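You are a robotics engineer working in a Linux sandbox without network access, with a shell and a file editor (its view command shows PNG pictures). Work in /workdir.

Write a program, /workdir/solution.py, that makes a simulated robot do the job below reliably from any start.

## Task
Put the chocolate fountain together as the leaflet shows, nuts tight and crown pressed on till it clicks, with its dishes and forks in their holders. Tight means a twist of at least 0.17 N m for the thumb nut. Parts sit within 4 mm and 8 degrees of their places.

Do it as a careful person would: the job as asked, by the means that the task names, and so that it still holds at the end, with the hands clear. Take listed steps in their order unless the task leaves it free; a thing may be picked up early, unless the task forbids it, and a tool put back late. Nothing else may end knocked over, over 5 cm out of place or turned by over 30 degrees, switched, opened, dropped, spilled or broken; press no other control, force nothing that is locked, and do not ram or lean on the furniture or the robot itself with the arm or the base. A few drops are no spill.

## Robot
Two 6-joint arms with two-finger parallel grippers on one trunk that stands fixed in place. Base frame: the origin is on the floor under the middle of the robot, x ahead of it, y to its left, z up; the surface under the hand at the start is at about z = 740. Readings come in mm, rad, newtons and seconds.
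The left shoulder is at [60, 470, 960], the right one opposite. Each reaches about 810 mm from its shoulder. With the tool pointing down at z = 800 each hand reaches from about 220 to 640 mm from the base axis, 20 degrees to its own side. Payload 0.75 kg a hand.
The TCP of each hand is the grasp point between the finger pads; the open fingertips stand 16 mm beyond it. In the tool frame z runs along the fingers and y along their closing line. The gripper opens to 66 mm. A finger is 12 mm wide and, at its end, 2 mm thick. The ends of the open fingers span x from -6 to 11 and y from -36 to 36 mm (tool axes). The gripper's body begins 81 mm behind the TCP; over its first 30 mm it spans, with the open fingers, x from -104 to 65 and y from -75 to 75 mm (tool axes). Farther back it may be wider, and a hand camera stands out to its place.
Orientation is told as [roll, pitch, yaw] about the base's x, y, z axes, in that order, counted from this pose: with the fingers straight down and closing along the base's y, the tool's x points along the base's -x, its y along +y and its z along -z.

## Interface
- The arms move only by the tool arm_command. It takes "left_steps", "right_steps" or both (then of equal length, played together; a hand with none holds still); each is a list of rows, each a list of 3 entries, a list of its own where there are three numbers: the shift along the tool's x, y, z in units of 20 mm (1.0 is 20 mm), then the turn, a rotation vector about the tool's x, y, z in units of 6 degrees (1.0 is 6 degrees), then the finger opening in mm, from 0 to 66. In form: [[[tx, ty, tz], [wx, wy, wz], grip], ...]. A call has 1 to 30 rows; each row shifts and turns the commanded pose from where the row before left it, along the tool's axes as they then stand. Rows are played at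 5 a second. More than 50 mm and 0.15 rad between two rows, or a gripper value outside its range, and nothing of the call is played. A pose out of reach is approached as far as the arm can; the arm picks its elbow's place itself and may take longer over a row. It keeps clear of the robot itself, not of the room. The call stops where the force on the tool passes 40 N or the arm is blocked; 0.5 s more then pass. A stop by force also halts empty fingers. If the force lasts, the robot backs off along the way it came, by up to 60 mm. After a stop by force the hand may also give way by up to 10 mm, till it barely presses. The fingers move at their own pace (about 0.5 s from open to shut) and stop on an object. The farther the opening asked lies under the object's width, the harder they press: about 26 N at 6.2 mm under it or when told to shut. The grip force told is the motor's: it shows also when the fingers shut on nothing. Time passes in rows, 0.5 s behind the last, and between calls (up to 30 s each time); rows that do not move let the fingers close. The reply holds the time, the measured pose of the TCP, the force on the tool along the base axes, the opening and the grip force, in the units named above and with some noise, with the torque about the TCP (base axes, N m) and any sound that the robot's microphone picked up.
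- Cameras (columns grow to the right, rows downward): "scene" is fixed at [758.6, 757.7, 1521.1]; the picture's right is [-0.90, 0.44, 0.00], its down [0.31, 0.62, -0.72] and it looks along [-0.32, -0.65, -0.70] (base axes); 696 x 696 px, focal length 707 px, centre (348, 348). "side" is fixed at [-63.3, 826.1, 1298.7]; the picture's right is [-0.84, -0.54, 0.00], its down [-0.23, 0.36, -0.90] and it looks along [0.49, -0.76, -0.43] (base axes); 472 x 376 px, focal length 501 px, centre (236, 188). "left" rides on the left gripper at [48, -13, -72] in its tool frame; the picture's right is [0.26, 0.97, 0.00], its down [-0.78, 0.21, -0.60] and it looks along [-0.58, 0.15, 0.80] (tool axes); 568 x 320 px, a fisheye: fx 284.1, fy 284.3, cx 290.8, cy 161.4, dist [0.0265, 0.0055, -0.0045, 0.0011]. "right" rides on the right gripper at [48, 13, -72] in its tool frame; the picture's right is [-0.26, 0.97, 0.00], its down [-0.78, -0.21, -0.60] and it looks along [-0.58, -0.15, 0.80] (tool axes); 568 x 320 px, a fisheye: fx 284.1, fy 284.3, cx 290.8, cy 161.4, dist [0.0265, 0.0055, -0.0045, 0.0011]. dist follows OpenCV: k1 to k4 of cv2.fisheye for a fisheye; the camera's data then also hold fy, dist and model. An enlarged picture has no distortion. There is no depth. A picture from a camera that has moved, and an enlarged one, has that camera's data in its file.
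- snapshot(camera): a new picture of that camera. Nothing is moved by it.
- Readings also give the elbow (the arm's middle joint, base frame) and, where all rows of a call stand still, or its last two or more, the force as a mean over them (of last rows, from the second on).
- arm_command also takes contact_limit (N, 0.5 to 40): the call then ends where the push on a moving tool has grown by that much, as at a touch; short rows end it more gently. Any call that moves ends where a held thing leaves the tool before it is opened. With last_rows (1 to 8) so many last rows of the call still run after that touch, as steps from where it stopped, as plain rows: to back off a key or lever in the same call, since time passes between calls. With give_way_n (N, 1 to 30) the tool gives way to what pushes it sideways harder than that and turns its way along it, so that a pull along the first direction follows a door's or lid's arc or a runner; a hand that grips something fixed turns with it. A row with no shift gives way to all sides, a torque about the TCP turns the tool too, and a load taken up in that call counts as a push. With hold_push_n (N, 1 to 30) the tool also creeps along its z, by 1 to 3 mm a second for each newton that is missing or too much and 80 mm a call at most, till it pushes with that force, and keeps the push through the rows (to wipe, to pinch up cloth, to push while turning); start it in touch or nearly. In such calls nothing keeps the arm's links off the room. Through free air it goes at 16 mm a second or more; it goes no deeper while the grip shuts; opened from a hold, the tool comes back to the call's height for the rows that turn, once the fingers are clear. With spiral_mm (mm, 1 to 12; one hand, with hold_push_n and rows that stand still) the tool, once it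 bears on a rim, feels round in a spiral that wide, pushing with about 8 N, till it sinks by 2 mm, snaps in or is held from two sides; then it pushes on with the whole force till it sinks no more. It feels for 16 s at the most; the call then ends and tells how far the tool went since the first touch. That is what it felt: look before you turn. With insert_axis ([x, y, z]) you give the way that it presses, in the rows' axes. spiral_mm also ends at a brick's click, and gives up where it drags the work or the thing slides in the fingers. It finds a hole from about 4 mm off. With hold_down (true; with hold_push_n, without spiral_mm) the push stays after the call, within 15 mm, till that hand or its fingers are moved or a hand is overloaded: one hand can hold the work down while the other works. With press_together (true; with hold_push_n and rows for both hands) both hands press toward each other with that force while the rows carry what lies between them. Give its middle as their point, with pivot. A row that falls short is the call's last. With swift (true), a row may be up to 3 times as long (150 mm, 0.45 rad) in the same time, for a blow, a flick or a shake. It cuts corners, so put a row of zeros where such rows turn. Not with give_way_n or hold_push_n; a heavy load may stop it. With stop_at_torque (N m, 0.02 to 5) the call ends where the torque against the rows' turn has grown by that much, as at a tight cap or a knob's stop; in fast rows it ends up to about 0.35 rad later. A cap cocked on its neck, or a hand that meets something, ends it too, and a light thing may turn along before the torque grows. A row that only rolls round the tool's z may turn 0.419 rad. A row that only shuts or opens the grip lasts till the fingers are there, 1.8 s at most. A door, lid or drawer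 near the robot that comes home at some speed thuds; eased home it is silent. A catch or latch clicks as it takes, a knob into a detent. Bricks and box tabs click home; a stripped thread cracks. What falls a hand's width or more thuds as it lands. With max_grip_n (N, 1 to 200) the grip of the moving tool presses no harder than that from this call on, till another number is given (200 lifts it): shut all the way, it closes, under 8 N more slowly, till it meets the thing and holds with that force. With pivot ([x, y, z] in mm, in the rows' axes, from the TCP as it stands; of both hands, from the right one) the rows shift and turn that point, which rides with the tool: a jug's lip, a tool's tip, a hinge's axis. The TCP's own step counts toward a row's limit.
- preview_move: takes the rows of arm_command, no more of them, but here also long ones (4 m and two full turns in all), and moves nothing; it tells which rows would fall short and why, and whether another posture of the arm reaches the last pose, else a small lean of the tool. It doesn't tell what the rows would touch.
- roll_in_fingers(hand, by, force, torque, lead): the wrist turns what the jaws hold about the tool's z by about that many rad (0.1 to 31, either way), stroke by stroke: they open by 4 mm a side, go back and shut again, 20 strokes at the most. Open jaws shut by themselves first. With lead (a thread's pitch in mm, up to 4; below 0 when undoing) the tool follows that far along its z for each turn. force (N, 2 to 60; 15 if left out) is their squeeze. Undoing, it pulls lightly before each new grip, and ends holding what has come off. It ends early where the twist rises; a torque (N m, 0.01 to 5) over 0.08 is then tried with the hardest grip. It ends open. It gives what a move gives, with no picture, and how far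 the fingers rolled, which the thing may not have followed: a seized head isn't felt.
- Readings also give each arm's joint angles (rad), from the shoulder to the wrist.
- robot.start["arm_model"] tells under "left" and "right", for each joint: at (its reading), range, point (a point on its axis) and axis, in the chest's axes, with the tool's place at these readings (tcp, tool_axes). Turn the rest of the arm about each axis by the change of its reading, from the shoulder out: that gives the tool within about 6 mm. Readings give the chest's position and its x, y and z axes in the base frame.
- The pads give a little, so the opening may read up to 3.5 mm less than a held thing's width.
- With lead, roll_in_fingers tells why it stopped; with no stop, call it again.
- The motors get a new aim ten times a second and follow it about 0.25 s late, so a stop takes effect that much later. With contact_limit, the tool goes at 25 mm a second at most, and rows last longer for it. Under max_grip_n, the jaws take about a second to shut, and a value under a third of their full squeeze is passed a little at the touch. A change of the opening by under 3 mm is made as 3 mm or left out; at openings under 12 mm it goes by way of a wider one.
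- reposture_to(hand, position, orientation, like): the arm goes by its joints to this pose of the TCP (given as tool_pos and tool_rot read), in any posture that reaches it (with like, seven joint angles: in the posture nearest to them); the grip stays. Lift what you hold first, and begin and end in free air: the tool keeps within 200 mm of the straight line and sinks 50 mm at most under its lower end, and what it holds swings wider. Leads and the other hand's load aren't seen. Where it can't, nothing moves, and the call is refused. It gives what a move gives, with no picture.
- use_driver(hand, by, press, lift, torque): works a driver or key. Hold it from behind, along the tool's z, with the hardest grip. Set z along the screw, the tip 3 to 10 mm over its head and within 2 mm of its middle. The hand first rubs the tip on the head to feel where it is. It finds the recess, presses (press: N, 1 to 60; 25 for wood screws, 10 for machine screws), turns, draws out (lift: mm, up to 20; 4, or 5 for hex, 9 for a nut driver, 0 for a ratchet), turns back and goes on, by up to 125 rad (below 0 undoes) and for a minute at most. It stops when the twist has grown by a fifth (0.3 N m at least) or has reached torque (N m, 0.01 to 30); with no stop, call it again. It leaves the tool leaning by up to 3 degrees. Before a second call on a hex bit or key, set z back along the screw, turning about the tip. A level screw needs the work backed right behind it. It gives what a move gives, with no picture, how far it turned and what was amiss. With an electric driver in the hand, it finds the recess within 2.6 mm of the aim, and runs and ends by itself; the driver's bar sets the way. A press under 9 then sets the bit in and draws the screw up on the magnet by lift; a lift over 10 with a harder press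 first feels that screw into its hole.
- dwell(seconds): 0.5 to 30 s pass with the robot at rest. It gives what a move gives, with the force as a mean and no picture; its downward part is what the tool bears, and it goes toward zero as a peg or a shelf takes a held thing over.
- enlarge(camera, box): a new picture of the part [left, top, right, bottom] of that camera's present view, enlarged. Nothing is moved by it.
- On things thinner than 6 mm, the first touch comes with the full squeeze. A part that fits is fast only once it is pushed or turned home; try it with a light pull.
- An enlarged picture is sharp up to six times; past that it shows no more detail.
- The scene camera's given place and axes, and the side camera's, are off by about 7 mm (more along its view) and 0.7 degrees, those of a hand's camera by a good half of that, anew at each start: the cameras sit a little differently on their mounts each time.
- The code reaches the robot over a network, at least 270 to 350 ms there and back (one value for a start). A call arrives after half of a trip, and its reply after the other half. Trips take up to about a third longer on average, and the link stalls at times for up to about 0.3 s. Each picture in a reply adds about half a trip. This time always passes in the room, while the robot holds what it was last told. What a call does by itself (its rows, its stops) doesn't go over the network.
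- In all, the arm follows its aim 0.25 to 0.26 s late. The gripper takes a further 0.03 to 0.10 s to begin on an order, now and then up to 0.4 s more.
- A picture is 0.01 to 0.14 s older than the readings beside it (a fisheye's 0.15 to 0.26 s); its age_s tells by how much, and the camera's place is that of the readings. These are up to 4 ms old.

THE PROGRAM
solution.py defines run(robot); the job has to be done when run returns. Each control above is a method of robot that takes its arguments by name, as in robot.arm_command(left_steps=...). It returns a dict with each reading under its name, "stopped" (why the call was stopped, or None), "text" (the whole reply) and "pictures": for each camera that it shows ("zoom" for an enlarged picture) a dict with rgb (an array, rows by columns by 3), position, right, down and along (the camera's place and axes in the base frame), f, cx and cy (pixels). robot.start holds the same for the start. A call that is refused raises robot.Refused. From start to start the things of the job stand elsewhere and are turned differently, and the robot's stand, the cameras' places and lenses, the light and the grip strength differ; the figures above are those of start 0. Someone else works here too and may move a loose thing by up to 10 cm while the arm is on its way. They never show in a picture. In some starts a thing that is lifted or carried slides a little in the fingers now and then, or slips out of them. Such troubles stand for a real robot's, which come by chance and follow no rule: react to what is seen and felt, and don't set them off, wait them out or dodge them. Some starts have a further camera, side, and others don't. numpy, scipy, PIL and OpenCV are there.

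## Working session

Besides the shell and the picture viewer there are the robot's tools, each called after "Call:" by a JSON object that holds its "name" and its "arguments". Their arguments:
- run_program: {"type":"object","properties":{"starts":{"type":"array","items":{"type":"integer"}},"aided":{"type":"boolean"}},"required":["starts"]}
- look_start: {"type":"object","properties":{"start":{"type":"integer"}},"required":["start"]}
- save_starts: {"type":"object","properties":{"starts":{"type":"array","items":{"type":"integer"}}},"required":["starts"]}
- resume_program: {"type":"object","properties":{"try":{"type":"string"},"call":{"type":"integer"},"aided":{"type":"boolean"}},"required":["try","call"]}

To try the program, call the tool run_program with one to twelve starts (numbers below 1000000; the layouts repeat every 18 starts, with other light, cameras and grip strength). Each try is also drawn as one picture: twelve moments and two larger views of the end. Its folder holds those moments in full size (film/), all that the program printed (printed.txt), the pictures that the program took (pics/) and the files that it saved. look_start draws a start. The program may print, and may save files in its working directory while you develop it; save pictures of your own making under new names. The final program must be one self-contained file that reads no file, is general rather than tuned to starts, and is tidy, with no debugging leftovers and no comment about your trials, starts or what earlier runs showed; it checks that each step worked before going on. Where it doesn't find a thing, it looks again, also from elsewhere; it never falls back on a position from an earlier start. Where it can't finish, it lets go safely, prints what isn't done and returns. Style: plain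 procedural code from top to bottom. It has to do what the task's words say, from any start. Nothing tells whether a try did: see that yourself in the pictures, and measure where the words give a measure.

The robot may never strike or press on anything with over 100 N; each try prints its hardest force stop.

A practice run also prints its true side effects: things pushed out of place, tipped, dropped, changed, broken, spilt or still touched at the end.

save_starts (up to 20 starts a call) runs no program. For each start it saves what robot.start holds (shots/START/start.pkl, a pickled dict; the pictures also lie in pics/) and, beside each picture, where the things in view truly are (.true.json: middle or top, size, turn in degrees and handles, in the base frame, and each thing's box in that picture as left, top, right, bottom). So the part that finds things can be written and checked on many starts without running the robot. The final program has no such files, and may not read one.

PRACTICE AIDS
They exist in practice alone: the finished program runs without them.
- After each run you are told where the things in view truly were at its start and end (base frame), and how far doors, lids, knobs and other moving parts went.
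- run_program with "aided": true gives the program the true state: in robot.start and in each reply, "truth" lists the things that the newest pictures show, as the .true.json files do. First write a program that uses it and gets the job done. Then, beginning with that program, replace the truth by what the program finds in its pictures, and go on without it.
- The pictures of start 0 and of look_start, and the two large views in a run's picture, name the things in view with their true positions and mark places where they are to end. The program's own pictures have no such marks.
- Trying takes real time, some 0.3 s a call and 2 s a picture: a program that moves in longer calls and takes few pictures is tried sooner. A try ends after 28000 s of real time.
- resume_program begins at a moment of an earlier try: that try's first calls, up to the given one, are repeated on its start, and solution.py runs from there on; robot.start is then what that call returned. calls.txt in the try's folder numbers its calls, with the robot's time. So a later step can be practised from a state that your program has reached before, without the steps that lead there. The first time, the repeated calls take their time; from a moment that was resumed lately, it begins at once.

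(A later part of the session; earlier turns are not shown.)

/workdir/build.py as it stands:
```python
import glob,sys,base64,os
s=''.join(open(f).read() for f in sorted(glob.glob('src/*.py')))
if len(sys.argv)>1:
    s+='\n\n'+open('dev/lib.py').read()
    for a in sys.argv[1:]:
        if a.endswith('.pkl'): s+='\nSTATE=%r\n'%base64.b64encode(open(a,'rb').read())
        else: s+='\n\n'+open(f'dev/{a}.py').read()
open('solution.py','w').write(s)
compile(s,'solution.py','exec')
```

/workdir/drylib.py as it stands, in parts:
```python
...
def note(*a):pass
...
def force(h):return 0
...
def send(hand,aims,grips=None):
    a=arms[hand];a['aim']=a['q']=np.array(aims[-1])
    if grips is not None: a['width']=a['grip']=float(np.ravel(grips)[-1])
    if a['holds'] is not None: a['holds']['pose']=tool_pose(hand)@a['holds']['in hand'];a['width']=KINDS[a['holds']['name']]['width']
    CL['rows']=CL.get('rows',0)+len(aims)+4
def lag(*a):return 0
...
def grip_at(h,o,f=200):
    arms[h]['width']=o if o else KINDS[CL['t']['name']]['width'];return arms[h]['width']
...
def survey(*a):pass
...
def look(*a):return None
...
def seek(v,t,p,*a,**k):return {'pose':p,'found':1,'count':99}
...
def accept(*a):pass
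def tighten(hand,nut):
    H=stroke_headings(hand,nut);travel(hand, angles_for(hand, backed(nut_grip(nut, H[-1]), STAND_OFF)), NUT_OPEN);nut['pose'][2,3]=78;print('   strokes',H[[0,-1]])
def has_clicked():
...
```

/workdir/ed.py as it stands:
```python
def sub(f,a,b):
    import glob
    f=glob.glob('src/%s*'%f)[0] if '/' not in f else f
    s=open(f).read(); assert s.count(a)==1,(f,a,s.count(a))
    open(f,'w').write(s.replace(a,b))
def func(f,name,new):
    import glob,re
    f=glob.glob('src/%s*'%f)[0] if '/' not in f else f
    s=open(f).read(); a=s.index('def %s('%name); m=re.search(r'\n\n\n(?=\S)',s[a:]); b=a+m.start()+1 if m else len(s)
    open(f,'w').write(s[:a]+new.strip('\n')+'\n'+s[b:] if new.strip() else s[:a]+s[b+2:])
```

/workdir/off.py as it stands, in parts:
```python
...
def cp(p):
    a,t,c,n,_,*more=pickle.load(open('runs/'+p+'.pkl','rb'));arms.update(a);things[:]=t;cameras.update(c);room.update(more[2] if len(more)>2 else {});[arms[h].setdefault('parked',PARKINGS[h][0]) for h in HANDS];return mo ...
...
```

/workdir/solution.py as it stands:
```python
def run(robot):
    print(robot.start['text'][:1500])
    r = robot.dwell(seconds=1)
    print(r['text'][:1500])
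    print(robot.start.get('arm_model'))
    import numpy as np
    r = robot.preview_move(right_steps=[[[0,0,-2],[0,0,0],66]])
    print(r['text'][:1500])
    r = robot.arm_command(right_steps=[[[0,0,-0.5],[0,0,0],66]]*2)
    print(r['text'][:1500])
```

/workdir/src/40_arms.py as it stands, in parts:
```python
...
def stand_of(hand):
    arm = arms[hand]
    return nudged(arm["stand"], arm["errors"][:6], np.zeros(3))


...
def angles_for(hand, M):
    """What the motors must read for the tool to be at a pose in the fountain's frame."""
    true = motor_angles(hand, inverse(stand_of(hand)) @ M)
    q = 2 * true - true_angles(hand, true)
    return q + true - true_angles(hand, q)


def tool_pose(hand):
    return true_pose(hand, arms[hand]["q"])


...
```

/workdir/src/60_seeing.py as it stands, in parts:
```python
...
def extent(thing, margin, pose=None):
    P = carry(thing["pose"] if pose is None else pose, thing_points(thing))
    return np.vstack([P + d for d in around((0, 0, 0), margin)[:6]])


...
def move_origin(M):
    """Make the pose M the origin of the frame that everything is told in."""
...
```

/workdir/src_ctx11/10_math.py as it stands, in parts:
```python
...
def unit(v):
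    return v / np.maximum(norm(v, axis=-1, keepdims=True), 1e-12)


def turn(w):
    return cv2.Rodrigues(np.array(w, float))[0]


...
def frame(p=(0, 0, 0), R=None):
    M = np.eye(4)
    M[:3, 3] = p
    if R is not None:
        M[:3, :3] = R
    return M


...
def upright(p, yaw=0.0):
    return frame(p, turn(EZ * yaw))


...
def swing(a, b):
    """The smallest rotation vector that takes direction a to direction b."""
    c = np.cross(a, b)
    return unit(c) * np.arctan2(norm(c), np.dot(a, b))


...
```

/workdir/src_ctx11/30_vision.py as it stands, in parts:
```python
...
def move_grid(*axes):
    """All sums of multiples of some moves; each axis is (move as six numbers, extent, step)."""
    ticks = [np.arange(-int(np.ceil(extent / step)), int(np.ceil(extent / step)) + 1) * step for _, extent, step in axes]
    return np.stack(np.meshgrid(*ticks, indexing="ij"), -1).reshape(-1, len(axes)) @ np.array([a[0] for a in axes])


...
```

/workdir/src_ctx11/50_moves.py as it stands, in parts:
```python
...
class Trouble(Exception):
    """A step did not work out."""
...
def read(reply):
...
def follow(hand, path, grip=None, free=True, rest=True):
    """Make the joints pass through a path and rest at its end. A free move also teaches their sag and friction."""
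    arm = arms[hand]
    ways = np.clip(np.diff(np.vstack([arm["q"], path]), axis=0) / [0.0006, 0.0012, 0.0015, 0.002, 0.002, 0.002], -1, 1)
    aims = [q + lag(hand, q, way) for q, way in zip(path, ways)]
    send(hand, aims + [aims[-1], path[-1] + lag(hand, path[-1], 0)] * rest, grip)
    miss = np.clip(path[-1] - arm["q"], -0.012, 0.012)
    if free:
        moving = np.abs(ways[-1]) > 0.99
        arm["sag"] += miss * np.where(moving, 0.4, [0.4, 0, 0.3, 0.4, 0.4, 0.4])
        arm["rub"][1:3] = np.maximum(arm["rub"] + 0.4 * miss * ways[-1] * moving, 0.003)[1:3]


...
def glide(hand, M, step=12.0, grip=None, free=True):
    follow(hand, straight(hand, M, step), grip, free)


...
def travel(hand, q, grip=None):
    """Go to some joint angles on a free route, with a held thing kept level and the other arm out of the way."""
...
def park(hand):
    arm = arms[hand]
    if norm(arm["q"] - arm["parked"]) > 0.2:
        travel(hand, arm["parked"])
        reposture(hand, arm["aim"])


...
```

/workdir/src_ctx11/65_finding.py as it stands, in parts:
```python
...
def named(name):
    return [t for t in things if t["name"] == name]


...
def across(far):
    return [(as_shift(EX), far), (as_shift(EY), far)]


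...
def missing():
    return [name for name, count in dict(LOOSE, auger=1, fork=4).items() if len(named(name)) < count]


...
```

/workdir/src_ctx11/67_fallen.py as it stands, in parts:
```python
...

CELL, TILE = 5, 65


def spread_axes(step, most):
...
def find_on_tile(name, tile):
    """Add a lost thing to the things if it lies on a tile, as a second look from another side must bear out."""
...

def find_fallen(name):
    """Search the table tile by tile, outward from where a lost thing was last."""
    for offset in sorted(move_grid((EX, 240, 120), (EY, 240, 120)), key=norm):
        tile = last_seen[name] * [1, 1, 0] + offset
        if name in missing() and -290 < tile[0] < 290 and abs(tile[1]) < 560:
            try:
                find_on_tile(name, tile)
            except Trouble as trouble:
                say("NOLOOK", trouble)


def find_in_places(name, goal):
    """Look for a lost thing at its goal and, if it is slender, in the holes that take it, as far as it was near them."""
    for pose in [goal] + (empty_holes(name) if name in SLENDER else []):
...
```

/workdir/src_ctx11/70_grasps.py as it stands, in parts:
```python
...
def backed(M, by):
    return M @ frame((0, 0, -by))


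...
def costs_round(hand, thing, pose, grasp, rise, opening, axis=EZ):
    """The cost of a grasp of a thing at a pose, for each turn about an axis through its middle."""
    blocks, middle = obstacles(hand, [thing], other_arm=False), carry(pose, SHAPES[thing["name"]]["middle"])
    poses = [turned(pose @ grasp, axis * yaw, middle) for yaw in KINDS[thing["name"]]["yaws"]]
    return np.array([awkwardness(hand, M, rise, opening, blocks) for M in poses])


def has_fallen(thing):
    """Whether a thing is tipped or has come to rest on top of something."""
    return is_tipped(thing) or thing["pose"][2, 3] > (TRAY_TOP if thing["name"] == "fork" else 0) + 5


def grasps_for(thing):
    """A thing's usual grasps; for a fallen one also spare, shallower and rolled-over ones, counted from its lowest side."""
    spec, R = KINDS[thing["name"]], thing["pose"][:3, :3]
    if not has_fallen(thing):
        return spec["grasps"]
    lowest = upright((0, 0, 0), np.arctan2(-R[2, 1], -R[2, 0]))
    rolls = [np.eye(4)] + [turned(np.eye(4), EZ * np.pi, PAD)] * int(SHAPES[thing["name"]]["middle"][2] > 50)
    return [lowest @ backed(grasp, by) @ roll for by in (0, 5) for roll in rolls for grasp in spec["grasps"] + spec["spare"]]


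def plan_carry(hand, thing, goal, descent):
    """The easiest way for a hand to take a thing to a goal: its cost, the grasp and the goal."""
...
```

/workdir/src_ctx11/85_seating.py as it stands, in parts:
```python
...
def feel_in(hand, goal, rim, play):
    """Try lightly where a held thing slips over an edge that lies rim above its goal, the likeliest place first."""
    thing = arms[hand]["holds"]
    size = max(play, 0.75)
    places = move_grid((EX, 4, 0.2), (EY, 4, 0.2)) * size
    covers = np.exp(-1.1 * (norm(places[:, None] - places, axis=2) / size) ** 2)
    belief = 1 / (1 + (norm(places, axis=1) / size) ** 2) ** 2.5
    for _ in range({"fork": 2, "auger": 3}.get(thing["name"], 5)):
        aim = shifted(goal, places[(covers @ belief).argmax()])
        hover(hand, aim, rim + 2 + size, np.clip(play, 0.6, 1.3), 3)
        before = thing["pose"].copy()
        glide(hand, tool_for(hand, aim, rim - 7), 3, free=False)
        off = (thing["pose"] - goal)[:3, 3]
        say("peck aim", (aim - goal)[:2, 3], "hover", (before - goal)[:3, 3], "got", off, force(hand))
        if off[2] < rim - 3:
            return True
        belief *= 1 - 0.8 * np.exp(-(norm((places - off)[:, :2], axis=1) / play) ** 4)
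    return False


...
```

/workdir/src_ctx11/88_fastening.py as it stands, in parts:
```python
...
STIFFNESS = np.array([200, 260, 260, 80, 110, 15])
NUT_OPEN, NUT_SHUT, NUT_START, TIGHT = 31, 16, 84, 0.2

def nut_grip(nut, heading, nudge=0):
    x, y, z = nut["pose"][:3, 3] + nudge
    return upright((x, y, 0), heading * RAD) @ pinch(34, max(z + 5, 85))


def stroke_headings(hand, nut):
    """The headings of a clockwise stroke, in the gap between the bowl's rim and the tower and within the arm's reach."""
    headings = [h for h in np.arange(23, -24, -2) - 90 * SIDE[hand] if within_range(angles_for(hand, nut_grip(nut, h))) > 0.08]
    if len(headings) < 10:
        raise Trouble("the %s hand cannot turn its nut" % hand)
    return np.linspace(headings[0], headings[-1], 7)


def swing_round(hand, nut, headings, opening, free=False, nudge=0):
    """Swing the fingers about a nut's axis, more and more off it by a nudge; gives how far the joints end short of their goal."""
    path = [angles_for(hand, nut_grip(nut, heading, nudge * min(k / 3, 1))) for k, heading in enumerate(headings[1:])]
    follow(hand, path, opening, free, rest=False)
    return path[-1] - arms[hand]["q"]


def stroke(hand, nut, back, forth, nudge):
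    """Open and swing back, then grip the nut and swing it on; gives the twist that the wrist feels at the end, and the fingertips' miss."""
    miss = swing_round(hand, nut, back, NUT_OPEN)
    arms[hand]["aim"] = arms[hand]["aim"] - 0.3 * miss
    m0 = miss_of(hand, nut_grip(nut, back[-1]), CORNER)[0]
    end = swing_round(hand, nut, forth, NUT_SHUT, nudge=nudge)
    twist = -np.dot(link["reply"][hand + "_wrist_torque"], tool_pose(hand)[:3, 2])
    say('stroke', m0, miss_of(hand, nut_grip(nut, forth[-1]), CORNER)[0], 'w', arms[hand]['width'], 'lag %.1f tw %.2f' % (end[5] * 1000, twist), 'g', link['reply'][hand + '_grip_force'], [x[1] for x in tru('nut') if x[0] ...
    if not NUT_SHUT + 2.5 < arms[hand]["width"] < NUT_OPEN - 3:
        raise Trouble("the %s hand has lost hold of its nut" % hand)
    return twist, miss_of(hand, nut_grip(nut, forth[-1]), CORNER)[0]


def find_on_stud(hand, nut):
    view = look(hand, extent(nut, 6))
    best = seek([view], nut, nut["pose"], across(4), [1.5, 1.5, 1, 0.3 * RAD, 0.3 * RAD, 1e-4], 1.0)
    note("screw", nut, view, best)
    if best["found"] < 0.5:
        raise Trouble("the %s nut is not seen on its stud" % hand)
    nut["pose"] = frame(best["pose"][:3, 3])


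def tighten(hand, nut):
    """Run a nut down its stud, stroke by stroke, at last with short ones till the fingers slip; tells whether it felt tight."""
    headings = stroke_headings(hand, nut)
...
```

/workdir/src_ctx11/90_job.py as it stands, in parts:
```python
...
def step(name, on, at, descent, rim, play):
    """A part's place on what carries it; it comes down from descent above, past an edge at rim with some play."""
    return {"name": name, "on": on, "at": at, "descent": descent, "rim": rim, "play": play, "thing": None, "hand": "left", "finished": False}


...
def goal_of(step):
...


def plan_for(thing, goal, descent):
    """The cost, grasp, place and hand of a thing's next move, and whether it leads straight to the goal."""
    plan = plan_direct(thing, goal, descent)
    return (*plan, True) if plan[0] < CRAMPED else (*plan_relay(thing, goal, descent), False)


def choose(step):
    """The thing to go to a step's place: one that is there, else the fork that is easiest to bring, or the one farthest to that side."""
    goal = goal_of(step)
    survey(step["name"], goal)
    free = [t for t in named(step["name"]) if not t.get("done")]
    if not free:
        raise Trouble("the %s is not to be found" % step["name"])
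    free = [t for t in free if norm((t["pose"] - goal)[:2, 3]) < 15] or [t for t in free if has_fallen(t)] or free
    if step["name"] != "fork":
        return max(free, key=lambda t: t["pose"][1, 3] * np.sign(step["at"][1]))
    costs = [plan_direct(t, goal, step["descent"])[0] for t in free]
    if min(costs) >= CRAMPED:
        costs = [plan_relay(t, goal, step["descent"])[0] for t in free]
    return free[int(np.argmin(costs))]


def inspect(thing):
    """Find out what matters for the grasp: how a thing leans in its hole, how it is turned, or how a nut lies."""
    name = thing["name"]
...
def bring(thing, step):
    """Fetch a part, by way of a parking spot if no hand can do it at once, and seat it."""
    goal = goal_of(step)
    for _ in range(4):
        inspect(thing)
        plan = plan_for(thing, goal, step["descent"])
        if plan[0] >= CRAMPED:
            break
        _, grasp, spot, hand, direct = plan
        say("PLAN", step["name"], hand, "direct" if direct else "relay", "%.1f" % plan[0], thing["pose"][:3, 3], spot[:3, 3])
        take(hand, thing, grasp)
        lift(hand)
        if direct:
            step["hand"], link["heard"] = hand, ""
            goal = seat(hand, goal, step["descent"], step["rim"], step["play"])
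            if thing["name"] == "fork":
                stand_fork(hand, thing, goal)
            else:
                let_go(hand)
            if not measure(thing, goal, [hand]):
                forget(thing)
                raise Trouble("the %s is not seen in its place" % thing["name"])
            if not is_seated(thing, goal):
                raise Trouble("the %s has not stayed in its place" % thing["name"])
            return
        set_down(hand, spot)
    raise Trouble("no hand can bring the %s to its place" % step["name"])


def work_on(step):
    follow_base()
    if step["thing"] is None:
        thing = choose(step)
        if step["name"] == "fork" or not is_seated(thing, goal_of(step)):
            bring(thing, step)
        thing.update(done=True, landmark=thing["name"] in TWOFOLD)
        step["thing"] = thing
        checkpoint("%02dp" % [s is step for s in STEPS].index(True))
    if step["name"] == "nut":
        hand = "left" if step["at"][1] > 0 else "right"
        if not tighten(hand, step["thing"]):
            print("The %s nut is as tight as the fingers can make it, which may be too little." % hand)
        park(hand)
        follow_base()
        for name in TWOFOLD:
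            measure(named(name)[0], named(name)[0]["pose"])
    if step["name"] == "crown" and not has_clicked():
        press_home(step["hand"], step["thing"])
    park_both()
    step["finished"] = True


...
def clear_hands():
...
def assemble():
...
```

View /workdir/pics/m1.png

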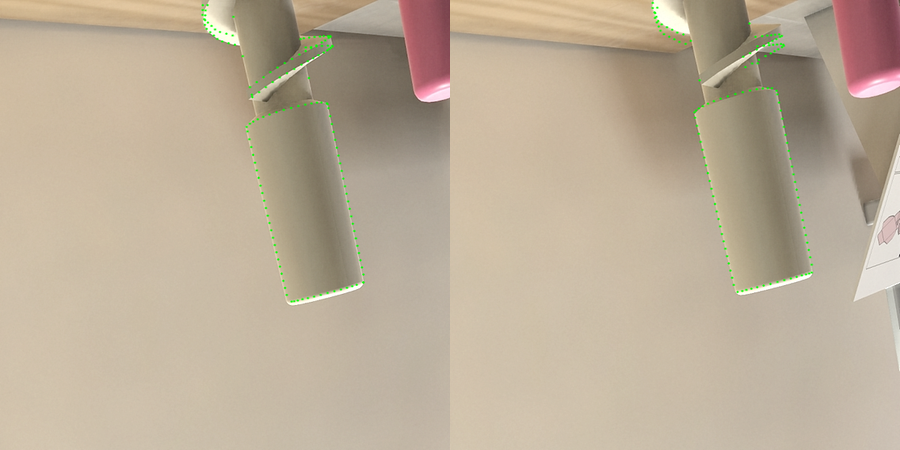

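```bash
cd /workdir && grep -v "TEXT" runs/044_start533/log.txt | grep -n "screw\|TROUBLE\|BASE" | cut -c1-130 | sed -n 1,75p | awk 'NR>10' ; grep "stroke" runs/044_start533/log.txt | awk 'NR>150 && NR<175' | cut -c1-140
```

```text
115:[547] screw nut left o67 0.90 n150 [-5.9  59.6  78.53] lean [-0.01 -0.05] yaw -0.00
120:[561] screw nut left o68 0.89 n133 [-6.14 59.84 78.31] lean [-0.04 -0.04] yaw -0.00
125:[575] screw nut left o69 0.89 n124 [-7.74 60.34 78.14] lean [-0.03 -0.  ] yaw -0.00
130:[589] screw nut left o70 0.92 n120 [-7.93 61.26 78.06] lean [-0.04 -0.04] yaw -0.00
135:[604] screw nut left o71 0.89 n130 [-8.3 60.9 77.8] lean [-0.04 -0.02] yaw -0.00
140:[619] screw nut left o72 0.89 n121 [-8.59 61.68 77.81] lean [-0.03 -0.03] yaw -0.00
145:[634] screw nut left o73 0.90 n109 [-9.28 61.37 77.7 ] lean [-0.02 -0.02] yaw -0.00
150:[648] screw nut left o74 0.89 n113 [-9.76 61.74 77.66] lean [-0.02 -0.02] yaw -0.00
151:[661] BASE 0.25 511 [-2.    4.12 -0.  ] lean [ 0. -0.] yaw 0.26
152:[661] BASE 0.81 542 [-7.46  4.66 -0.  ] lean [-0.  0.] yaw 2.37
156:[661] BASE 0.80 543 [-0.    0.04 -0.  ] lean [-0.  0.] yaw 0.00
170:[744] screw nut right o90 0.91 n206 [ -0.38 -56.58  84.7 ] lean [-0.17  0.  ] yaw 90.17
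177:[786] screw nut right o91 0.90 n186 [ -0.59 -56.74  83.86] lean [0.03 0.03] yaw -0.00
184:[813] screw nut right o92 0.95 n178 [ -0.81 -57.3   83.32] lean [-0.01  0.03] yaw 0.00
191:[841] screw nut right o93 0.91 n186 [ -1.49 -57.43  82.96] lean [0.03 0.04] yaw -0.00
198:[868] screw nut right o94 0.89 n179 [ -1.66 -57.74  82.32] lean [-0.    0.06] yaw 0.00
205:[896] screw nut right o95 0.93 n163 [ -1.81 -57.53  81.62] lean [-0.01  0.01] yaw 0.00
212:[923] screw nut right o96 0.93 n162 [ -2.46 -57.73  81.15] lean [-0.02 -0.01] yaw -0.00
219:[950] screw nut right o97 0.93 n160 [ -3.13 -58.03  80.63] lean [0.02 0.01] yaw -0.00
226:[978] screw nut right o98 0.92 n156 [ -3.66 -58.67  80.36] lean [0.02 0.04] yaw -0.00
233:[1005] screw nut right o99 0.93 n150 [ -4.19 -58.9   79.75] lean [-0.    0.04] yaw 0.00
240:[1033] screw nut right o100 0.91 n137 [ -4.73 -59.53  79.64] lean [0.01 0.02] yaw -0.00
247:[1061] screw nut right o101 0.90 n115 [ -5.2  -59.62  78.78] lean [0.02 0.02] yaw -0.00
252:[1075] screw nut right o102 0.92 n110 [ -5.4  -59.51  78.08] lean [-0.01 -0.01] yaw -0.00
257:[1090] screw nut right o103 0.92 n113 [ -5.5  -59.85  78.41] lean [ 0.   -0.01] yaw 0.00
262:[1104] screw nut right o104 0.95 n104 [ -6.02 -60.27  78.32] lean [0.01 0.01] yaw -0.00
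267:[1118] screw nut right o105 0.96 n100 [ -6.28 -60.18  78.36] lean [ 0.   -0.02] yaw 0.00
272:[1132] screw nut right o106 0.94 n100 [ -6.43 -60.87  78.6 ] lean [-0.   -0.01] yaw -0.00
277:[1146] screw nut right o107 0.93 n101 [ -6.61 -60.7   78.3 ] lean [-0.   -0.03] yaw -0.00
282:[1161] screw nut right o108 0.92 n92 [ -7.03 -60.7   78.08] lean [-0.   -0.03] yaw -0.00
287:[1175] screw nut right o109 0.95 n94 [ -7.01 -60.78  77.97] lean [-0.02 -0.04] yaw -0.00
292:[1189] screw nut right o110 0.93 n93 [ -7.05 -60.44  78.04] lean [-0.04 -0.06] yaw -0.00
297:[1204] screw nut right o111 0.94 n98 [ -7.64 -61.39  78.34] lean [-0.01 -0.02] yaw -0.00
302:[1218] screw nut right o112 0.93 n91 [ -7.66 -61.5   78.19] lean [-0.02 -0.03] yaw -0.00
307:[1232] screw nut right o113 0.93 n94 [ -8.05 -61.53  78.12] lean [-0.03 -0.03] yaw -0.00
312:[1246] screw nut right o114 0.94 n93 [ -8.03 -61.37  78.24] lean [-0.01 -0.02] yaw -0.00
313:[1246] TROUBLE the right nut does not run down its stud
315:[1258] BASE 0.30 536 [-1.44 -1.25  0.  ] lean [-0. -0.] yaw -0.86
316:[1258] BASE 0.79 525 [-6.2  -5.49  0.  ] lean [-0.  0.] yaw -1.82
317:[1268] screw nut right o115 0.34 n132 [ -5.63 -63.17  78.01] lean [0.01 0.01] yaw -0.00
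318:[1268] TROUBLE the right nut is not seen on its stud
320:[1280] BASE 0.79 530 [-0.03 -0.04 -0.  ] lean [-0.  0.] yaw -0.00
321:[1290] screw nut right o116 0.36 n122 [ -3.66 -63.16  77.84] lean [-0.    0.01] yaw 0.00
322:[1290] TROUBLE the right nut is not seen on its stud
324:[1302] BASE 0.79 530 [-0.01 -0.   -0.  ] lean [-0.  0.] yaw -0.00
325:[1311] screw nut right o117 0.35 n107 [ -4.01 -64.49  78.01] lean [-0.    0.01] yaw -0.00
326:[1311] TROUBLE the right nut is not seen on its stud
328:[1323] BASE 0.79 530 [-0.01 -0.   -0.  ] lean [-0.  0.] yaw -0.00
329:[1333] screw nut right o118 0.36 n107 [ -4.23 -64.36  78.01] lean [0.   0.02] yaw -0.00
330:[1333] TROUBLE the right nut is not seen on its stud
[1114] stroke [ 0.17 -0.01 -0.01] [-0.8  -1.41  0.03] w 23.6 lag 16.3 tw -0.03 g 20.7 []
[1116] stroke [0.45 0.42 0.05] [-1.03 -1.56 -0.64] w 23.8 lag 17.8 tw 0.10 g 17.5 []
[1122] stroke [0.15 0.99 0.5 ] [-0.05 -0.98 -0.78] w 24.0 lag 14.5 tw 0.08 g 18.3 []
[1125] stroke [-1.01 -0.46 -1.28] [-0.64 -1.07 -1.55] w 24.0 lag 13.6 tw 0.06 g 16.6 []
[1128] stroke [-0.3   0.82  0.59] [-0.41  0.41  0.35] w 23.8 lag 8.5 tw 0.03 g 16.8 []
[1131] stroke [2.29 0.31 0.58] [-0.59 -1.42  0.39] w 23.6 lag 17.9 tw 0.10 g 16.3 []
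[1136] stroke [-1.14  0.19 -0.84] [-0.74 -2.16 -1.02] w 24.0 lag 18.2 tw 0.16 g 18.3 []
[1139] stroke [ 0.12  1.5  -0.65] [-0.59 -0.73 -1.14] w 24.2 lag 19.0 tw 0.09 g 17.1 []
[1142] stroke [0.36 0.14 1.49] [-0.89 -1.11  0.71] w 23.8 lag 7.8 tw 0.06 g 20.9 []
[1145] stroke [ 2.32 -0.45  1.26] [-0.9  -1.11 -0.14] w 23.6 lag 6.9 tw 0.10 g 16.7 []
[1151] stroke [-0.86 -0.86 -1.76] [-0.68 -2.68 -1.63] w 24.0 lag 18.4 tw 0.14 g 18.5 []
[1153] stroke [-0.99  0.93 -0.37] [-0.53 -1.14 -0.66] w 24.2 lag 6.5 tw 0.08 g 16.9 []
[1156] stroke [0.19 0.95 1.3 ] [-0.69 -0.79  0.72] w 23.8 lag -2.4 tw 0.08 g 20.2 []
[1159] stroke [-0.11  0.04  0.03] [-1.42 -2.14 -0.35] w 23.6 lag 21.8 tw 0.05 g 16.2 []
[1165] stroke [-0.88 -1.83 -0.46] [-0.6  -2.72 -0.73] w 24.0 lag 24.6 tw 0.13 g 18.5 []
[1168] stroke [-0.82 -0.66  0.41] [-1.22 -2.    0.13] w 24.2 lag 13.6 tw 0.09 g 17.0 []
[1171] stroke [ 0.46 -0.4  -1.23] [-0.7  -1.28 -1.41] w 23.8 lag 9.2 tw 0.10 g 20.5 []
[1174] stroke [ 0.36  1.29 -0.05] [-0.88 -1.35 -0.32] w 23.6 lag 10.2 tw 0.05 g 16.9 []
[1179] stroke [-0.8  -0.17 -1.65] [-0.89 -2.54 -0.84] w 24.0 lag 18.4 tw 0.15 g 17.7 []
[1182] stroke [-1.16 -0.21  1.6 ] [-0.82 -1.44  1.15] w 24.0 lag -1.4 tw 0.07 g 17.0 []
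[1185] stroke [-0.34 -0.01  1.48] [-0.89 -1.2   1.11] w 23.8 lag 5.3 tw 0.10 g 20.0 []
[1188] stroke [-0.31 -1.03  0.62] [-1.36 -2.26  0.17] w 23.6 lag 11.4 tw 0.02 g 20.8 []
[1194] stroke [-0.63 -0.6  -1.34] [-0.72 -1.2  -1.83] w 24.0 lag 10.7 tw 0.16 g 18.1 []
[1197] stroke [ 0.04  0.87 -0.06] [-0.65 -0.18 -0.84] w 24.2 lag 10.4 tw 0.10 g 17.1 []
```

```bash
cd /workdir && cat > t_fork.py <<'E'
exec(open('drylib.py').read())
more=cp('044_start537/cp_10')
leans={0:(-2.2,-4.35),60:(-2.15,-4.35),120:(2.2,4.15),180:(-2.15,-4.4)}
for t in named('fork'):
    y=min(leans,key=lambda k:abs(k-t['pose'][1,3]));a=unit(np.array([*np.array(leans[y])*RAD,1]));R=turn(swing(EZ,a));t['pose']=frame(np.array([145.5,y,18])-a*18,R)
for t in named('fork'):
    out=[]
    for s in SOCKETS:
        t0=time.time();g=frame((*s,TRAY_TOP));out.append([round(float(plan_carry(h,t,g,55)[0]),1) for h in HANDS])
    take=[min(costs_round(h,t,t['pose'],g,RISE,32,t['pose'][:3,2]).min() for g in grasps_for(t)) for h in HANDS]
    print(t['pose'][:3,3],out,np.array(take),'%.1fs'%(time.time()-t0))
print(SOCKETS, stand_of('left')[:3,3])
E
python3 t_fork.py
```

```text
[146.19   1.36   0.06] [[100.0, 100.0], [100.0, 6.3], [100.0, 5.9], [100.0, 5.8]] [ inf 4.66] 3.0s
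[146.17  61.36   0.06] [[3.5, 100.0], [3.5, 100.0], [100.0, 100.0], [3.6, 100.0]] [2.98  inf] 3.6s
[144.81 118.7    0.06] [[3.4, 100.0], [3.3, 100.0], [100.0, 100.0], [3.6, 100.0]] [2.41  inf] 4.5s
[146.17 181.38   0.07] [[1.3, 100.0], [1.3, 100.0], [100.0, 100.0], [1.3, 100.0]] [0.74  inf] 5.2s
[(64, 124), (-64, 124), (64, -124), (-64, -124)] [-519.05  -31.45 -751.93]
```

```bash
cd /workdir && cat > e2.py <<'E'
from ed import *
func('90','plan_for','''
def plan_for(thing, goal, descent):
    """The cost, grasp, place and hand of a thing's next move, and whether it leads straight to the goal; spare grasps come last."""
    for spare, planner in itertools.product((False, True), (plan_direct, plan_relay)):
        thing["spare grasps"] = spare
        plan = planner(thing, goal, descent)
        if plan[0] < CRAMPED:
            return (*plan[1:], planner is plan_direct)
    return None
'''.replace("The cost, grasp, place and hand of a thing's next move, and whether it leads straight to the goal; spare grasps come last.","The grasp, place and hand of a thing's next move and whether it leads straight to the goal, or None; spare grasps come last."))
func('90','choose','''
def choose(step):
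    """The thing for a step's place: one that is there or has fallen, else the rightmost fork within reach or the one on that side."""
    goal = goal_of(step)
    survey(step["name"], goal)
    free = [t for t in named(step["name"]) if not t.get("done")]
    if not free:
        raise Trouble("the %s is not to be found" % step["name"])
    free = [t for t in free if norm((t["pose"] - goal)[:2, 3]) < 15] or [t for t in free if has_fallen(t)] or free
    if step["name"] != "fork":
        return max(free, key=lambda t: t["pose"][1, 3] * np.sign(step["at"][1]))
    free.sort(key=lambda t: (t["pose"][0, 3] > 100, t["pose"][1, 3]))
    for fork in free[:-1]:
        inspect(fork)
        if plan_for(fork, goal, step["descent"]):
            return fork
    return free[-1]
''')
sub('90','''        if plan[0] >= CRAMPED:
            break
        _, grasp, spot, hand, direct = plan
        say("PLAN", step["name"], hand, "direct" if direct else "relay", "%.1f" % plan[0], thing["pose"][:3, 3], spot[:3, 3])''',
'''        if plan is None:
            break
        grasp, spot, hand, direct = plan
        say("PLAN", step["name"], hand, "direct" if direct else "relay", thing["spare grasps"], thing["pose"][:3, 3], spot[:3, 3])''')
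sub('70','''        return spec["grasps"]
''','''        return spec["grasps"] + spec["spare"] * thing.get("spare grasps", False)
''')
sub('70',"""A thing's usual grasps; for a fallen one also spare, shallower and rolled-over ones, counted from its lowest side.""",
"""A thing's grasps; for a fallen one always the spare ones too, and shallower and rolled-over ones, counted from its lowest side.""")
E
python3 e2.py && cat > dry3.py <<'E'
exec(open('drylib.py').read())
P=[]
def say(*a):
    if a[0]=='PLAN': P.append('%s-%s%s(%d)'%(a[2][0],a[3][0],'S'*a[4],a[5][1]))
    if a[0]=='TROUBLE': P.append('!! '+str(a[1]))
rng=np.random.default_rng(int(sys.argv[2]))
for it in range(int(sys.argv[1])):
    more=cp('044_start537/cp_10');P.clear();t0=time.time()
    base=[(515,30),(515,30),(515,-20),(465,-20)][it%4];d=np.array([-rng.uniform(0,16),rng.uniform(-5,5),0]);yaw=rng.uniform(-3,3)*RAD
    for h in HANDS: arms[h].update(stand=frame((-base[0]+rng.normal()*3,-base[1]+rng.normal()*3,-752)),errors=np.zeros(22),q=arms[h]['parked'],width=66.)
    room['pose']=np.eye(4);named('rack')[0]['pose']=frame(RACK);L=[]
    for t,y in zip(named('fork'),(0,60,120,180)):
        l=np.array([2.2,4.3])*rng.choice([-1,1],2)*(rng.random()<.85);L.append(l);a=unit(np.array([*l*RAD,1]));R=turn(swing(EZ,a));t['pose']=frame(np.array([145,y,18])-a*18,R)
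    move_origin(upright(d,yaw))
    for k,st in enumerate(STEPS): st.update(thing=None,finished=k<11)
    assemble();clear_hands()
    print(base,d[:2].round(),*[np.sign(l).astype(int) for l in L],*P[:8],'UNDONE'*any(not s['finished'] for s in STEPS),'%.0fs'%(time.time()-t0),flush=True)
E
(timeout 500 python3 dry3.py 12 1 > o1.txt &  timeout 500 python3 dry3.py 12 2 > o2.txt; wait); cat o1.txt o2.txt
```

```text
(515, 30) [-8.  5.] [-1 -1] [-1 -1] [1 1] [-1  1] r-d(2) l-d(62) l-d(119) l-d(179)  29s
(515, 30) [-7. -4.] [0 0] [1 1] [-1  1] [0 0] l-r(63) r-d(-123) l-d(5) l-d(123) l-d(185)  104s
(515, -20) [-8. -4.] [1 1] [-1 -1] [1 1] [ 1 -1] r-d(0) l-d(63) l-d(120) l-d(183)  27s
(465, -20) [-8.  0.] [ 1 -1] [-1 -1] [0 0] [1 1] r-d(-2) l-d(57) l-d(115) l-d(174)  34s
(515, 30) [-4. -5.] [1 1] [1 1] [0 0] [ 1 -1] l-r(61) r-d(-123) l-d(1) l-d(122) l-d(183)  106s
(515, 30) [-0.  2.] [1 1] [1 1] [1 1] [-1 -1] l-r(50) r-d(-124) l-d(-9) l-d(110) l-d(173)  106s
(515, -20) [-11.  -3.] [-1  1] [-1  1] [0 0] [-1  1] r-d(3) l-d(63) l-d(124) l-d(183)  28s
(465, -20) [-5.  0.] [ 1 -1] [-1  1] [-1 -1] [-1  1] r-d(5) l-d(62) l-d(125) l-d(182)  33s
(515, 30) [-9.  3.] [-1 -1] [-1 -1] [0 0] [1 1] r-d(-5) l-d(54) l-d(112) l-d(171)  26s
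(515, 30) [-4. -2.] [ 1 -1] [-1  1] [-1 -1] [1 1] r-d(-1) l-d(55) l-d(118) l-d(175)  26s
(515, 30) [-10.   5.] [1 1] [0 0] [-1 -1] [ 1 -1] l-r(52) r-d(-124) l-d(-8) l-d(113) l-d(173)  108s
(515, -20) [-3.  4.] [0 0] [0 0] [-1  1] [-1 -1] r-d(-6) l-d(111) l-d(53) l-d(174)  63s
(465, -20) [-5.  0.] [-1  1] [0 0] [1 1] [ 1 -1] r-d(2) l-d(64) l-d(122) l-d(185)  35s
(515, 30) [-3. -3.] [-1 -1] [1 1] [-1  1] [-1  1] r-d(2) l-d(60) l-d(120) l-d(180)  27s
(515, 30) [-8.  5.] [-1  1] [-1 -1] [-1 -1] [ 1 -1] l-r(-1) r-d(-123) l-d(61) l-d(121) l-d(180)  64s
(515, -20) [-16.  -1.] [ 1 -1] [ 1 -1] [ 1 -1] [0 0] r-d(4) l-d(64) l-d(124) l-d(183)  27s
(465, -20) [-15.  -4.] [-1 -1] [0 0] [-1  1] [1 1] r-d(10) l-d(69) l-d(127) l-d(187)  37s
(515, 30) [-1. -2.] [1 1] [0 0] [0 0] [0 0] l-r(60) r-d(-123) l-d(0) l-d(120) l-d(180)  104s
```

```bash
cd /workdir && cat > e3.py <<'E'
from ed import *
sub('50','''    send(hand, aims + [aims[-1], path[-1] + lag(hand, path[-1], 0)] * rest, grip)''',
'''    fingers_first = grip is not None and abs(grip - arm["grip"]) > 3
    send(hand, [arm["aim"]] * bool(fingers_first) + aims + [aims[-1], path[-1] + lag(hand, path[-1], 0)] * rest, grip)''')
sub('88','31, 16, 84, 0.2','31, 14, 84, 0.2')
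sub('88','''if not NUT_SHUT + 2.5 < arms''','''if not NUT_SHUT + 4 < arms''')
func('88','find_on_stud','''
def find_on_stud(hand, nut):
    view = look(hand, extent(nut, 8))
    for far in (4, 10):
        best = seek([view], nut, nut["pose"], across(far), [1.5, 1.5, 1, 0.3 * RAD, 0.3 * RAD, 1e-4], 1.0)
        note("screw", nut, view, best)
        if best["found"] > 0.55:
            nut["pose"] = frame(best["pose"][:3, 3])
            return
    raise Trouble("the %s nut is not seen on its stud" % hand)
''')
func('88','tighten','''
def run_down(hand, nut, headings):
    """Run a nut down its stud, stroke by stroke, at last with short ones till the fingers slip; tells whether it felt tight."""
    twists, heights, loaded, home, lead = [], [], 0, nut["pose"][:3, 3], np.zeros(3)
    idle = nut.setdefault("idle twists", [0.0])
    for _ in range(34):
        heights.append(nut["pose"][2, 3] - FLANGE_TOP)
        nudge = np.clip(0.5 * (home - nut["pose"][:3, 3]), -3, 3) * [1, 1, 0]
        short, at = heights[-1] < 1.2 or loaded > 0, 6
        for start, end in [(0, 3), (1, 4), (2, 5), (3, 6)] if short else [(0, 6)] * 5:
            twist, miss = stroke(hand, nut, headings[start:at + 1][::-1], headings[start:end + 1], lead + nudge * (not short))
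            twists.append(twist - np.mean(idle))
            at = end
            if not short:
                lead = 0.8 * lead - 0.35 * np.clip(miss, -3, 3) * [1, 1, 0]
            if heights[-1] > 3.5:
                idle.append(twist)
            elif not short and sum(twists[-2:]) > 0.24:
                break
        resists = np.mean(twists[-4 if short else -2:]) > min(0.0033 * link["reply"][hand + "_grip_force"], 0.08)
        loaded = loaded + 1 if resists and heights[-1] <= 3.5 else max(loaded - 1, 0)
        grip_at(hand, NUT_OPEN)
        find_on_stud(hand, nut)
        if loaded >= 3 and sorted(twists[-8:])[-2] / np.cos(34 * RAD) > TIGHT:
            return True
        if loaded >= 8 and np.mean(heights[-8:-5]) - np.mean(heights[-3:]) < 0.5:
            break
    if heights[-1] > 2.5:
        raise Trouble("the %s nut does not run down its stud" % hand)
    return False


def tighten(nut, stud):
    """Tighten a nut with the hand on its side; the strokes may drag the fountain along a little."""
    hand = "left" if stud[1] > 0 else "right"
    nut["pose"] = frame((*stud, nut["pose"][2, 3]))
    headings = stroke_headings(hand, nut)
    travel(hand, angles_for(hand, backed(nut_grip(nut, headings[-1]), STAND_OFF)), NUT_OPEN)
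    glide(hand, backed(nut_grip(nut, headings[-1]), 20), 8)
    find_on_stud(hand, nut)
    glide(hand, nut_grip(nut, headings[-1]), 5)
    for way in (-1, 1) * 3:
        swing_round(hand, nut, headings[::way], NUT_OPEN, True)
    if not run_down(hand, nut, headings):
        print("The %s nut is as tight as the fingers can make it, which may be too little." % hand)
    glide(hand, backed(tool_pose(hand), STAND_OFF), 8)
    nut["pose"] = frame((*stud, FLANGE_TOP))
    park(hand)
''')
sub('90','''        hand = "left" if step["at"][1] > 0 else "right"
        if not tighten(hand, step["thing"]):
            print("The %s nut is as tight as the fingers can make it, which may be too little." % hand)
        park(hand)
''','''        tighten(step["thing"], step["at"][:2])
''')
sub('88',"force(hand))\n        if has_clicked","force(hand), arms[hand]['width'])\n        if has_clicked")
func('67','find_fallen','''
def find_fallen(name):
    """Search the table tile by tile, outward from where a lost thing was last; each search takes up the next tiles."""
    tiles = [last_seen[name] * [1, 1, 0] + offset for offset in sorted(move_grid((EX, 240, 120), (EY, 240, 120)), key=norm)]
    tiles = [p for p in tiles if -290 < p[0] < 290 and abs(p[1]) < 560 and not any(norm(p - other) < 1 for other in searched)]
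    for tile in tiles[:7]:
        if name in missing():
            searched.append(tile)
            try:
                find_on_tile(name, tile)
            except Trouble as trouble:
                say("NOLOOK", trouble)
''')
sub('67','CELL, TILE = 5, 65\n','CELL, TILE = 5, 65\nsearched = []\n')
sub('drylib.py' and './drylib.py',"def tighten(hand,nut):\n","def tighten(nut,stud):\n    hand='left' if stud[1]>0 else 'right'\n")
E
python3 e3.py; cat dev/res.py; cat resume.json; grep -n "CHECKPOINT" runs/044_start143/log.txt runs/044_start533/log.txt; grep -n "fixed_vantages\|hand_vantages" src/*.py | head; sed -n 1,30p runs/044_start139/log.txt | grep -c x; grep -n "TILE" runs/044_start139/log.txt | sed -n '1,3p;64,74p' | cut -c1-150
```

```text
brief()
def main(robot):
    import json
    cfg = json.load(open('/workdir/resume.json'))
    restore(robot, cfg['cp']); read(robot.start) if 'left_tool_pos' in robot.start else None
    if 'exec' in cfg: exec(open(cfg['exec']).read(), globals())
    DEV['troubles'] = cfg.get('troubles', 0)
    del STEPS[cfg.get('last', 99) + 1:]
    try: assemble()
    finally: checkpoint('end')
    if cfg.get('clear', True): clear_hands()
    print('undone', [s['name'] for s in STEPS if not s['finished']])
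{"cp":"/workdir/runs/040_start110/cp_10.pkl","steps":[11,12,13,14],"drops":{"11":[0.5],"12":[0.05],"13":[0.9]},"troubles":1}
runs/044_start143/log.txt:3:[86] CHECKPOINT cal call 34
runs/044_start143/log.txt:17:[161] CHECKPOINT 00p call 74
runs/044_start143/log.txt:18:[171] CHECKPOINT 00 call 76
runs/044_start143/log.txt:40:[265] CHECKPOINT 01p call 127
runs/044_start143/log.txt:41:[275] CHECKPOINT 01 call 129
runs/044_start143/log.txt:55:[334] CHECKPOINT 02p call 165
runs/044_start143/log.txt:163:[815] CHECKPOINT trouble call 413
runs/044_start533/log.txt:3:[82] CHECKPOINT cal call 33
runs/044_start533/log.txt:24:[161] CHECKPOINT 00p call 75
runs/044_start533/log.txt:25:[170] CHECKPOINT 00 call 77
runs/044_start533/log.txt:39:[227] CHECKPOINT 01p call 108
runs/044_start533/log.txt:40:[235] CHECKPOINT 01 call 110
runs/044_start533/log.txt:65:[333] CHECKPOINT 02p call 159
runs/044_start533/log.txt:155:[661] CHECKPOINT 02 call 344
runs/044_start533/log.txt:169:[737] CHECKPOINT 03p call 380
runs/044_start533/log.txt:332:[1333] CHECKPOINT trouble call 706
src/65_finding.py:133:def fixed_vantages():
src/65_finding.py:142:def hand_vantages():
src/67_fallen.py:124:    seen = spot_from(fixed_vantages())
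src/67_fallen.py:127:    seen += spot_from(hand_vantages())
0
16:[192] TILE bowl [ 24.54 372.07   0.  ] [] [42, 43, 44]
17:[233] TILE bowl [-95.46 372.07   0.  ] [] [45, 46, 47]
18:[274] TILE bowl [ 24.54 252.07   0.  ] ['0.34 n353', '0.32 n394', '0.32 n401', '0.30 n362'] [48, 49, 50]
202:[4480] TILE bowl [ 24.54 492.07   0.  ] ['0.48 n355'] [311, 312, 313]
203:[4556] TILE bowl [144.54 372.07   0.  ] [] [315, 316, 317]
204:[4598] TILE bowl [-95.46 252.07   0.  ] ['0.30 n386'] [318, 319, 320]
205:[4640] TILE bowl [-95.46 492.07   0.  ] ['0.41 n394', '0.37 n344', '0.35 n406'] [321, 322, 323]
210:[4715] TILE bowl [144.54 252.07   0.  ] ['0.39 n421', '0.38 n396', '0.34 n486', '0.35 n467'] [325, 326, 327]
213:[4796] TILE bowl [144.54 492.07   0.  ] ['0.48 n275', '0.30 n253'] [329, 330, 331]
216:[4874] TILE bowl [-215.46  372.07    0.  ] ['0.32 n369', '0.29 n517'] [333, 334, 335]
217:[4916] TILE bowl [ 24.54 132.07   0.  ] ['0.39 n348', '0.37 n346', '0.30 n316'] [336, 337, 338]
222:[4997] TILE bowl [264.54 372.07   0.  ] ['0.36 n386'] [340, 341, 342]
227:[5080] TILE bowl [-215.46  252.07    0.  ] ['0.37 n479'] [344, 345, 346]
230:[5155] TILE bowl [-215.46  492.07    0.  ] ['0.35 n393', '0.30 n573', '0.28 n408'] [348, 349, 350]
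```

```bash
cd /workdir && echo '{"cp":"/workdir/runs/044_start143/cp_02p.pkl","last":2,"troubles":1}' > resume.json && python3 build.py res
```

```text
(no output)
```

Call:
{"name": "resume_program", "arguments": {"try": "044_start143", "call": 165}}

```text
start 143: the program ran to its end; ended at 731 s after 198 calls; force stops 0; side effects: none; picture: runs/046_start143/film.png
truly, at the start (base frame, mm): fountain bowl middle [554.0, 344.0, 770.0], turned -180.0 degrees; fountain tower middle [375.0, 370.0, 837.0], turned -90.0 degrees; fountain auger middle [660.0, -30.0, 845.0], turned -90.0 degrees; large fountain tier middle [595.0, -280.0, 769.0], turned -90.0 degrees; medium fountain tier middle [478.0, -431.0, 769.0], turned 57.0 degrees; small fountain tier middle [330.0, -337.0, 769.0], turned -113.0 degrees; sprinkle dish middle [313.0, -54.0, 770.0], turned 154.0 degrees; sprinkle dish middle [354.0, 153.0, 770.0], turned 176.0 degrees; dipping fork middle [659.0, 208.0, 831.0], turned -90.0 degrees; dipping fork middle [660.0, 150.0, 831.0], turned -90.0 degrees; dipping fork middle [659.0, 88.0, 831.0], turned -90.0 degrees; dipping fork middle [659.0, 28.0, 831.0], turned -90.0 degrees; thumb nut middle [305.0, 419.0, 759.0], turned -36.0 degrees; thumb nut middle [357.0, -190.0, 759.0], turned -10.0 degrees; fountain crown middle [380.0, 246.0, 775.0], turned -1.0 degrees; fountain base middle [515.0, 30.0, 798.0], turned -90.0 degrees
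truly, at the end (base frame, mm): fountain bowl middle [512.0, 32.0, 840.0], turned 93.0 degrees; fountain tower middle [512.0, 32.0, 910.0], turned -87.0 degrees; fountain auger middle [661.0, -31.0, 845.0], turned -90.0 degrees; large fountain tier middle [596.0, -281.0, 769.0], turned -90.0 degrees; medium fountain tier middle [479.0, -432.0, 769.0], turned 57.0 degrees; small fountain tier middle [331.0, -338.0, 769.0], turned -113.0 degrees; sprinkle dish middle [314.0, -55.0, 770.0], turned 154.0 degrees; sprinkle dish middle [355.0, 152.0, 770.0], turned 176.0 degrees; dipping fork middle [660.0, 205.0, 831.0], turned -93.0 degrees; dipping fork middle [661.0, 149.0, 831.0], turned -90.0 degrees; dipping fork middle [660.0, 85.0, 831.0], turned -93.0 degrees; dipping fork middle [660.0, 25.0, 831.0], turned -93.0 degrees; thumb nut middle [511.0, 88.0, 837.0], turned -17.0 degrees; thumb nut middle [358.0, -191.0, 759.0], turned -10.0 degrees; fountain crown middle [381.0, 245.0, 775.0], turned -1.0 degrees
undone []
```

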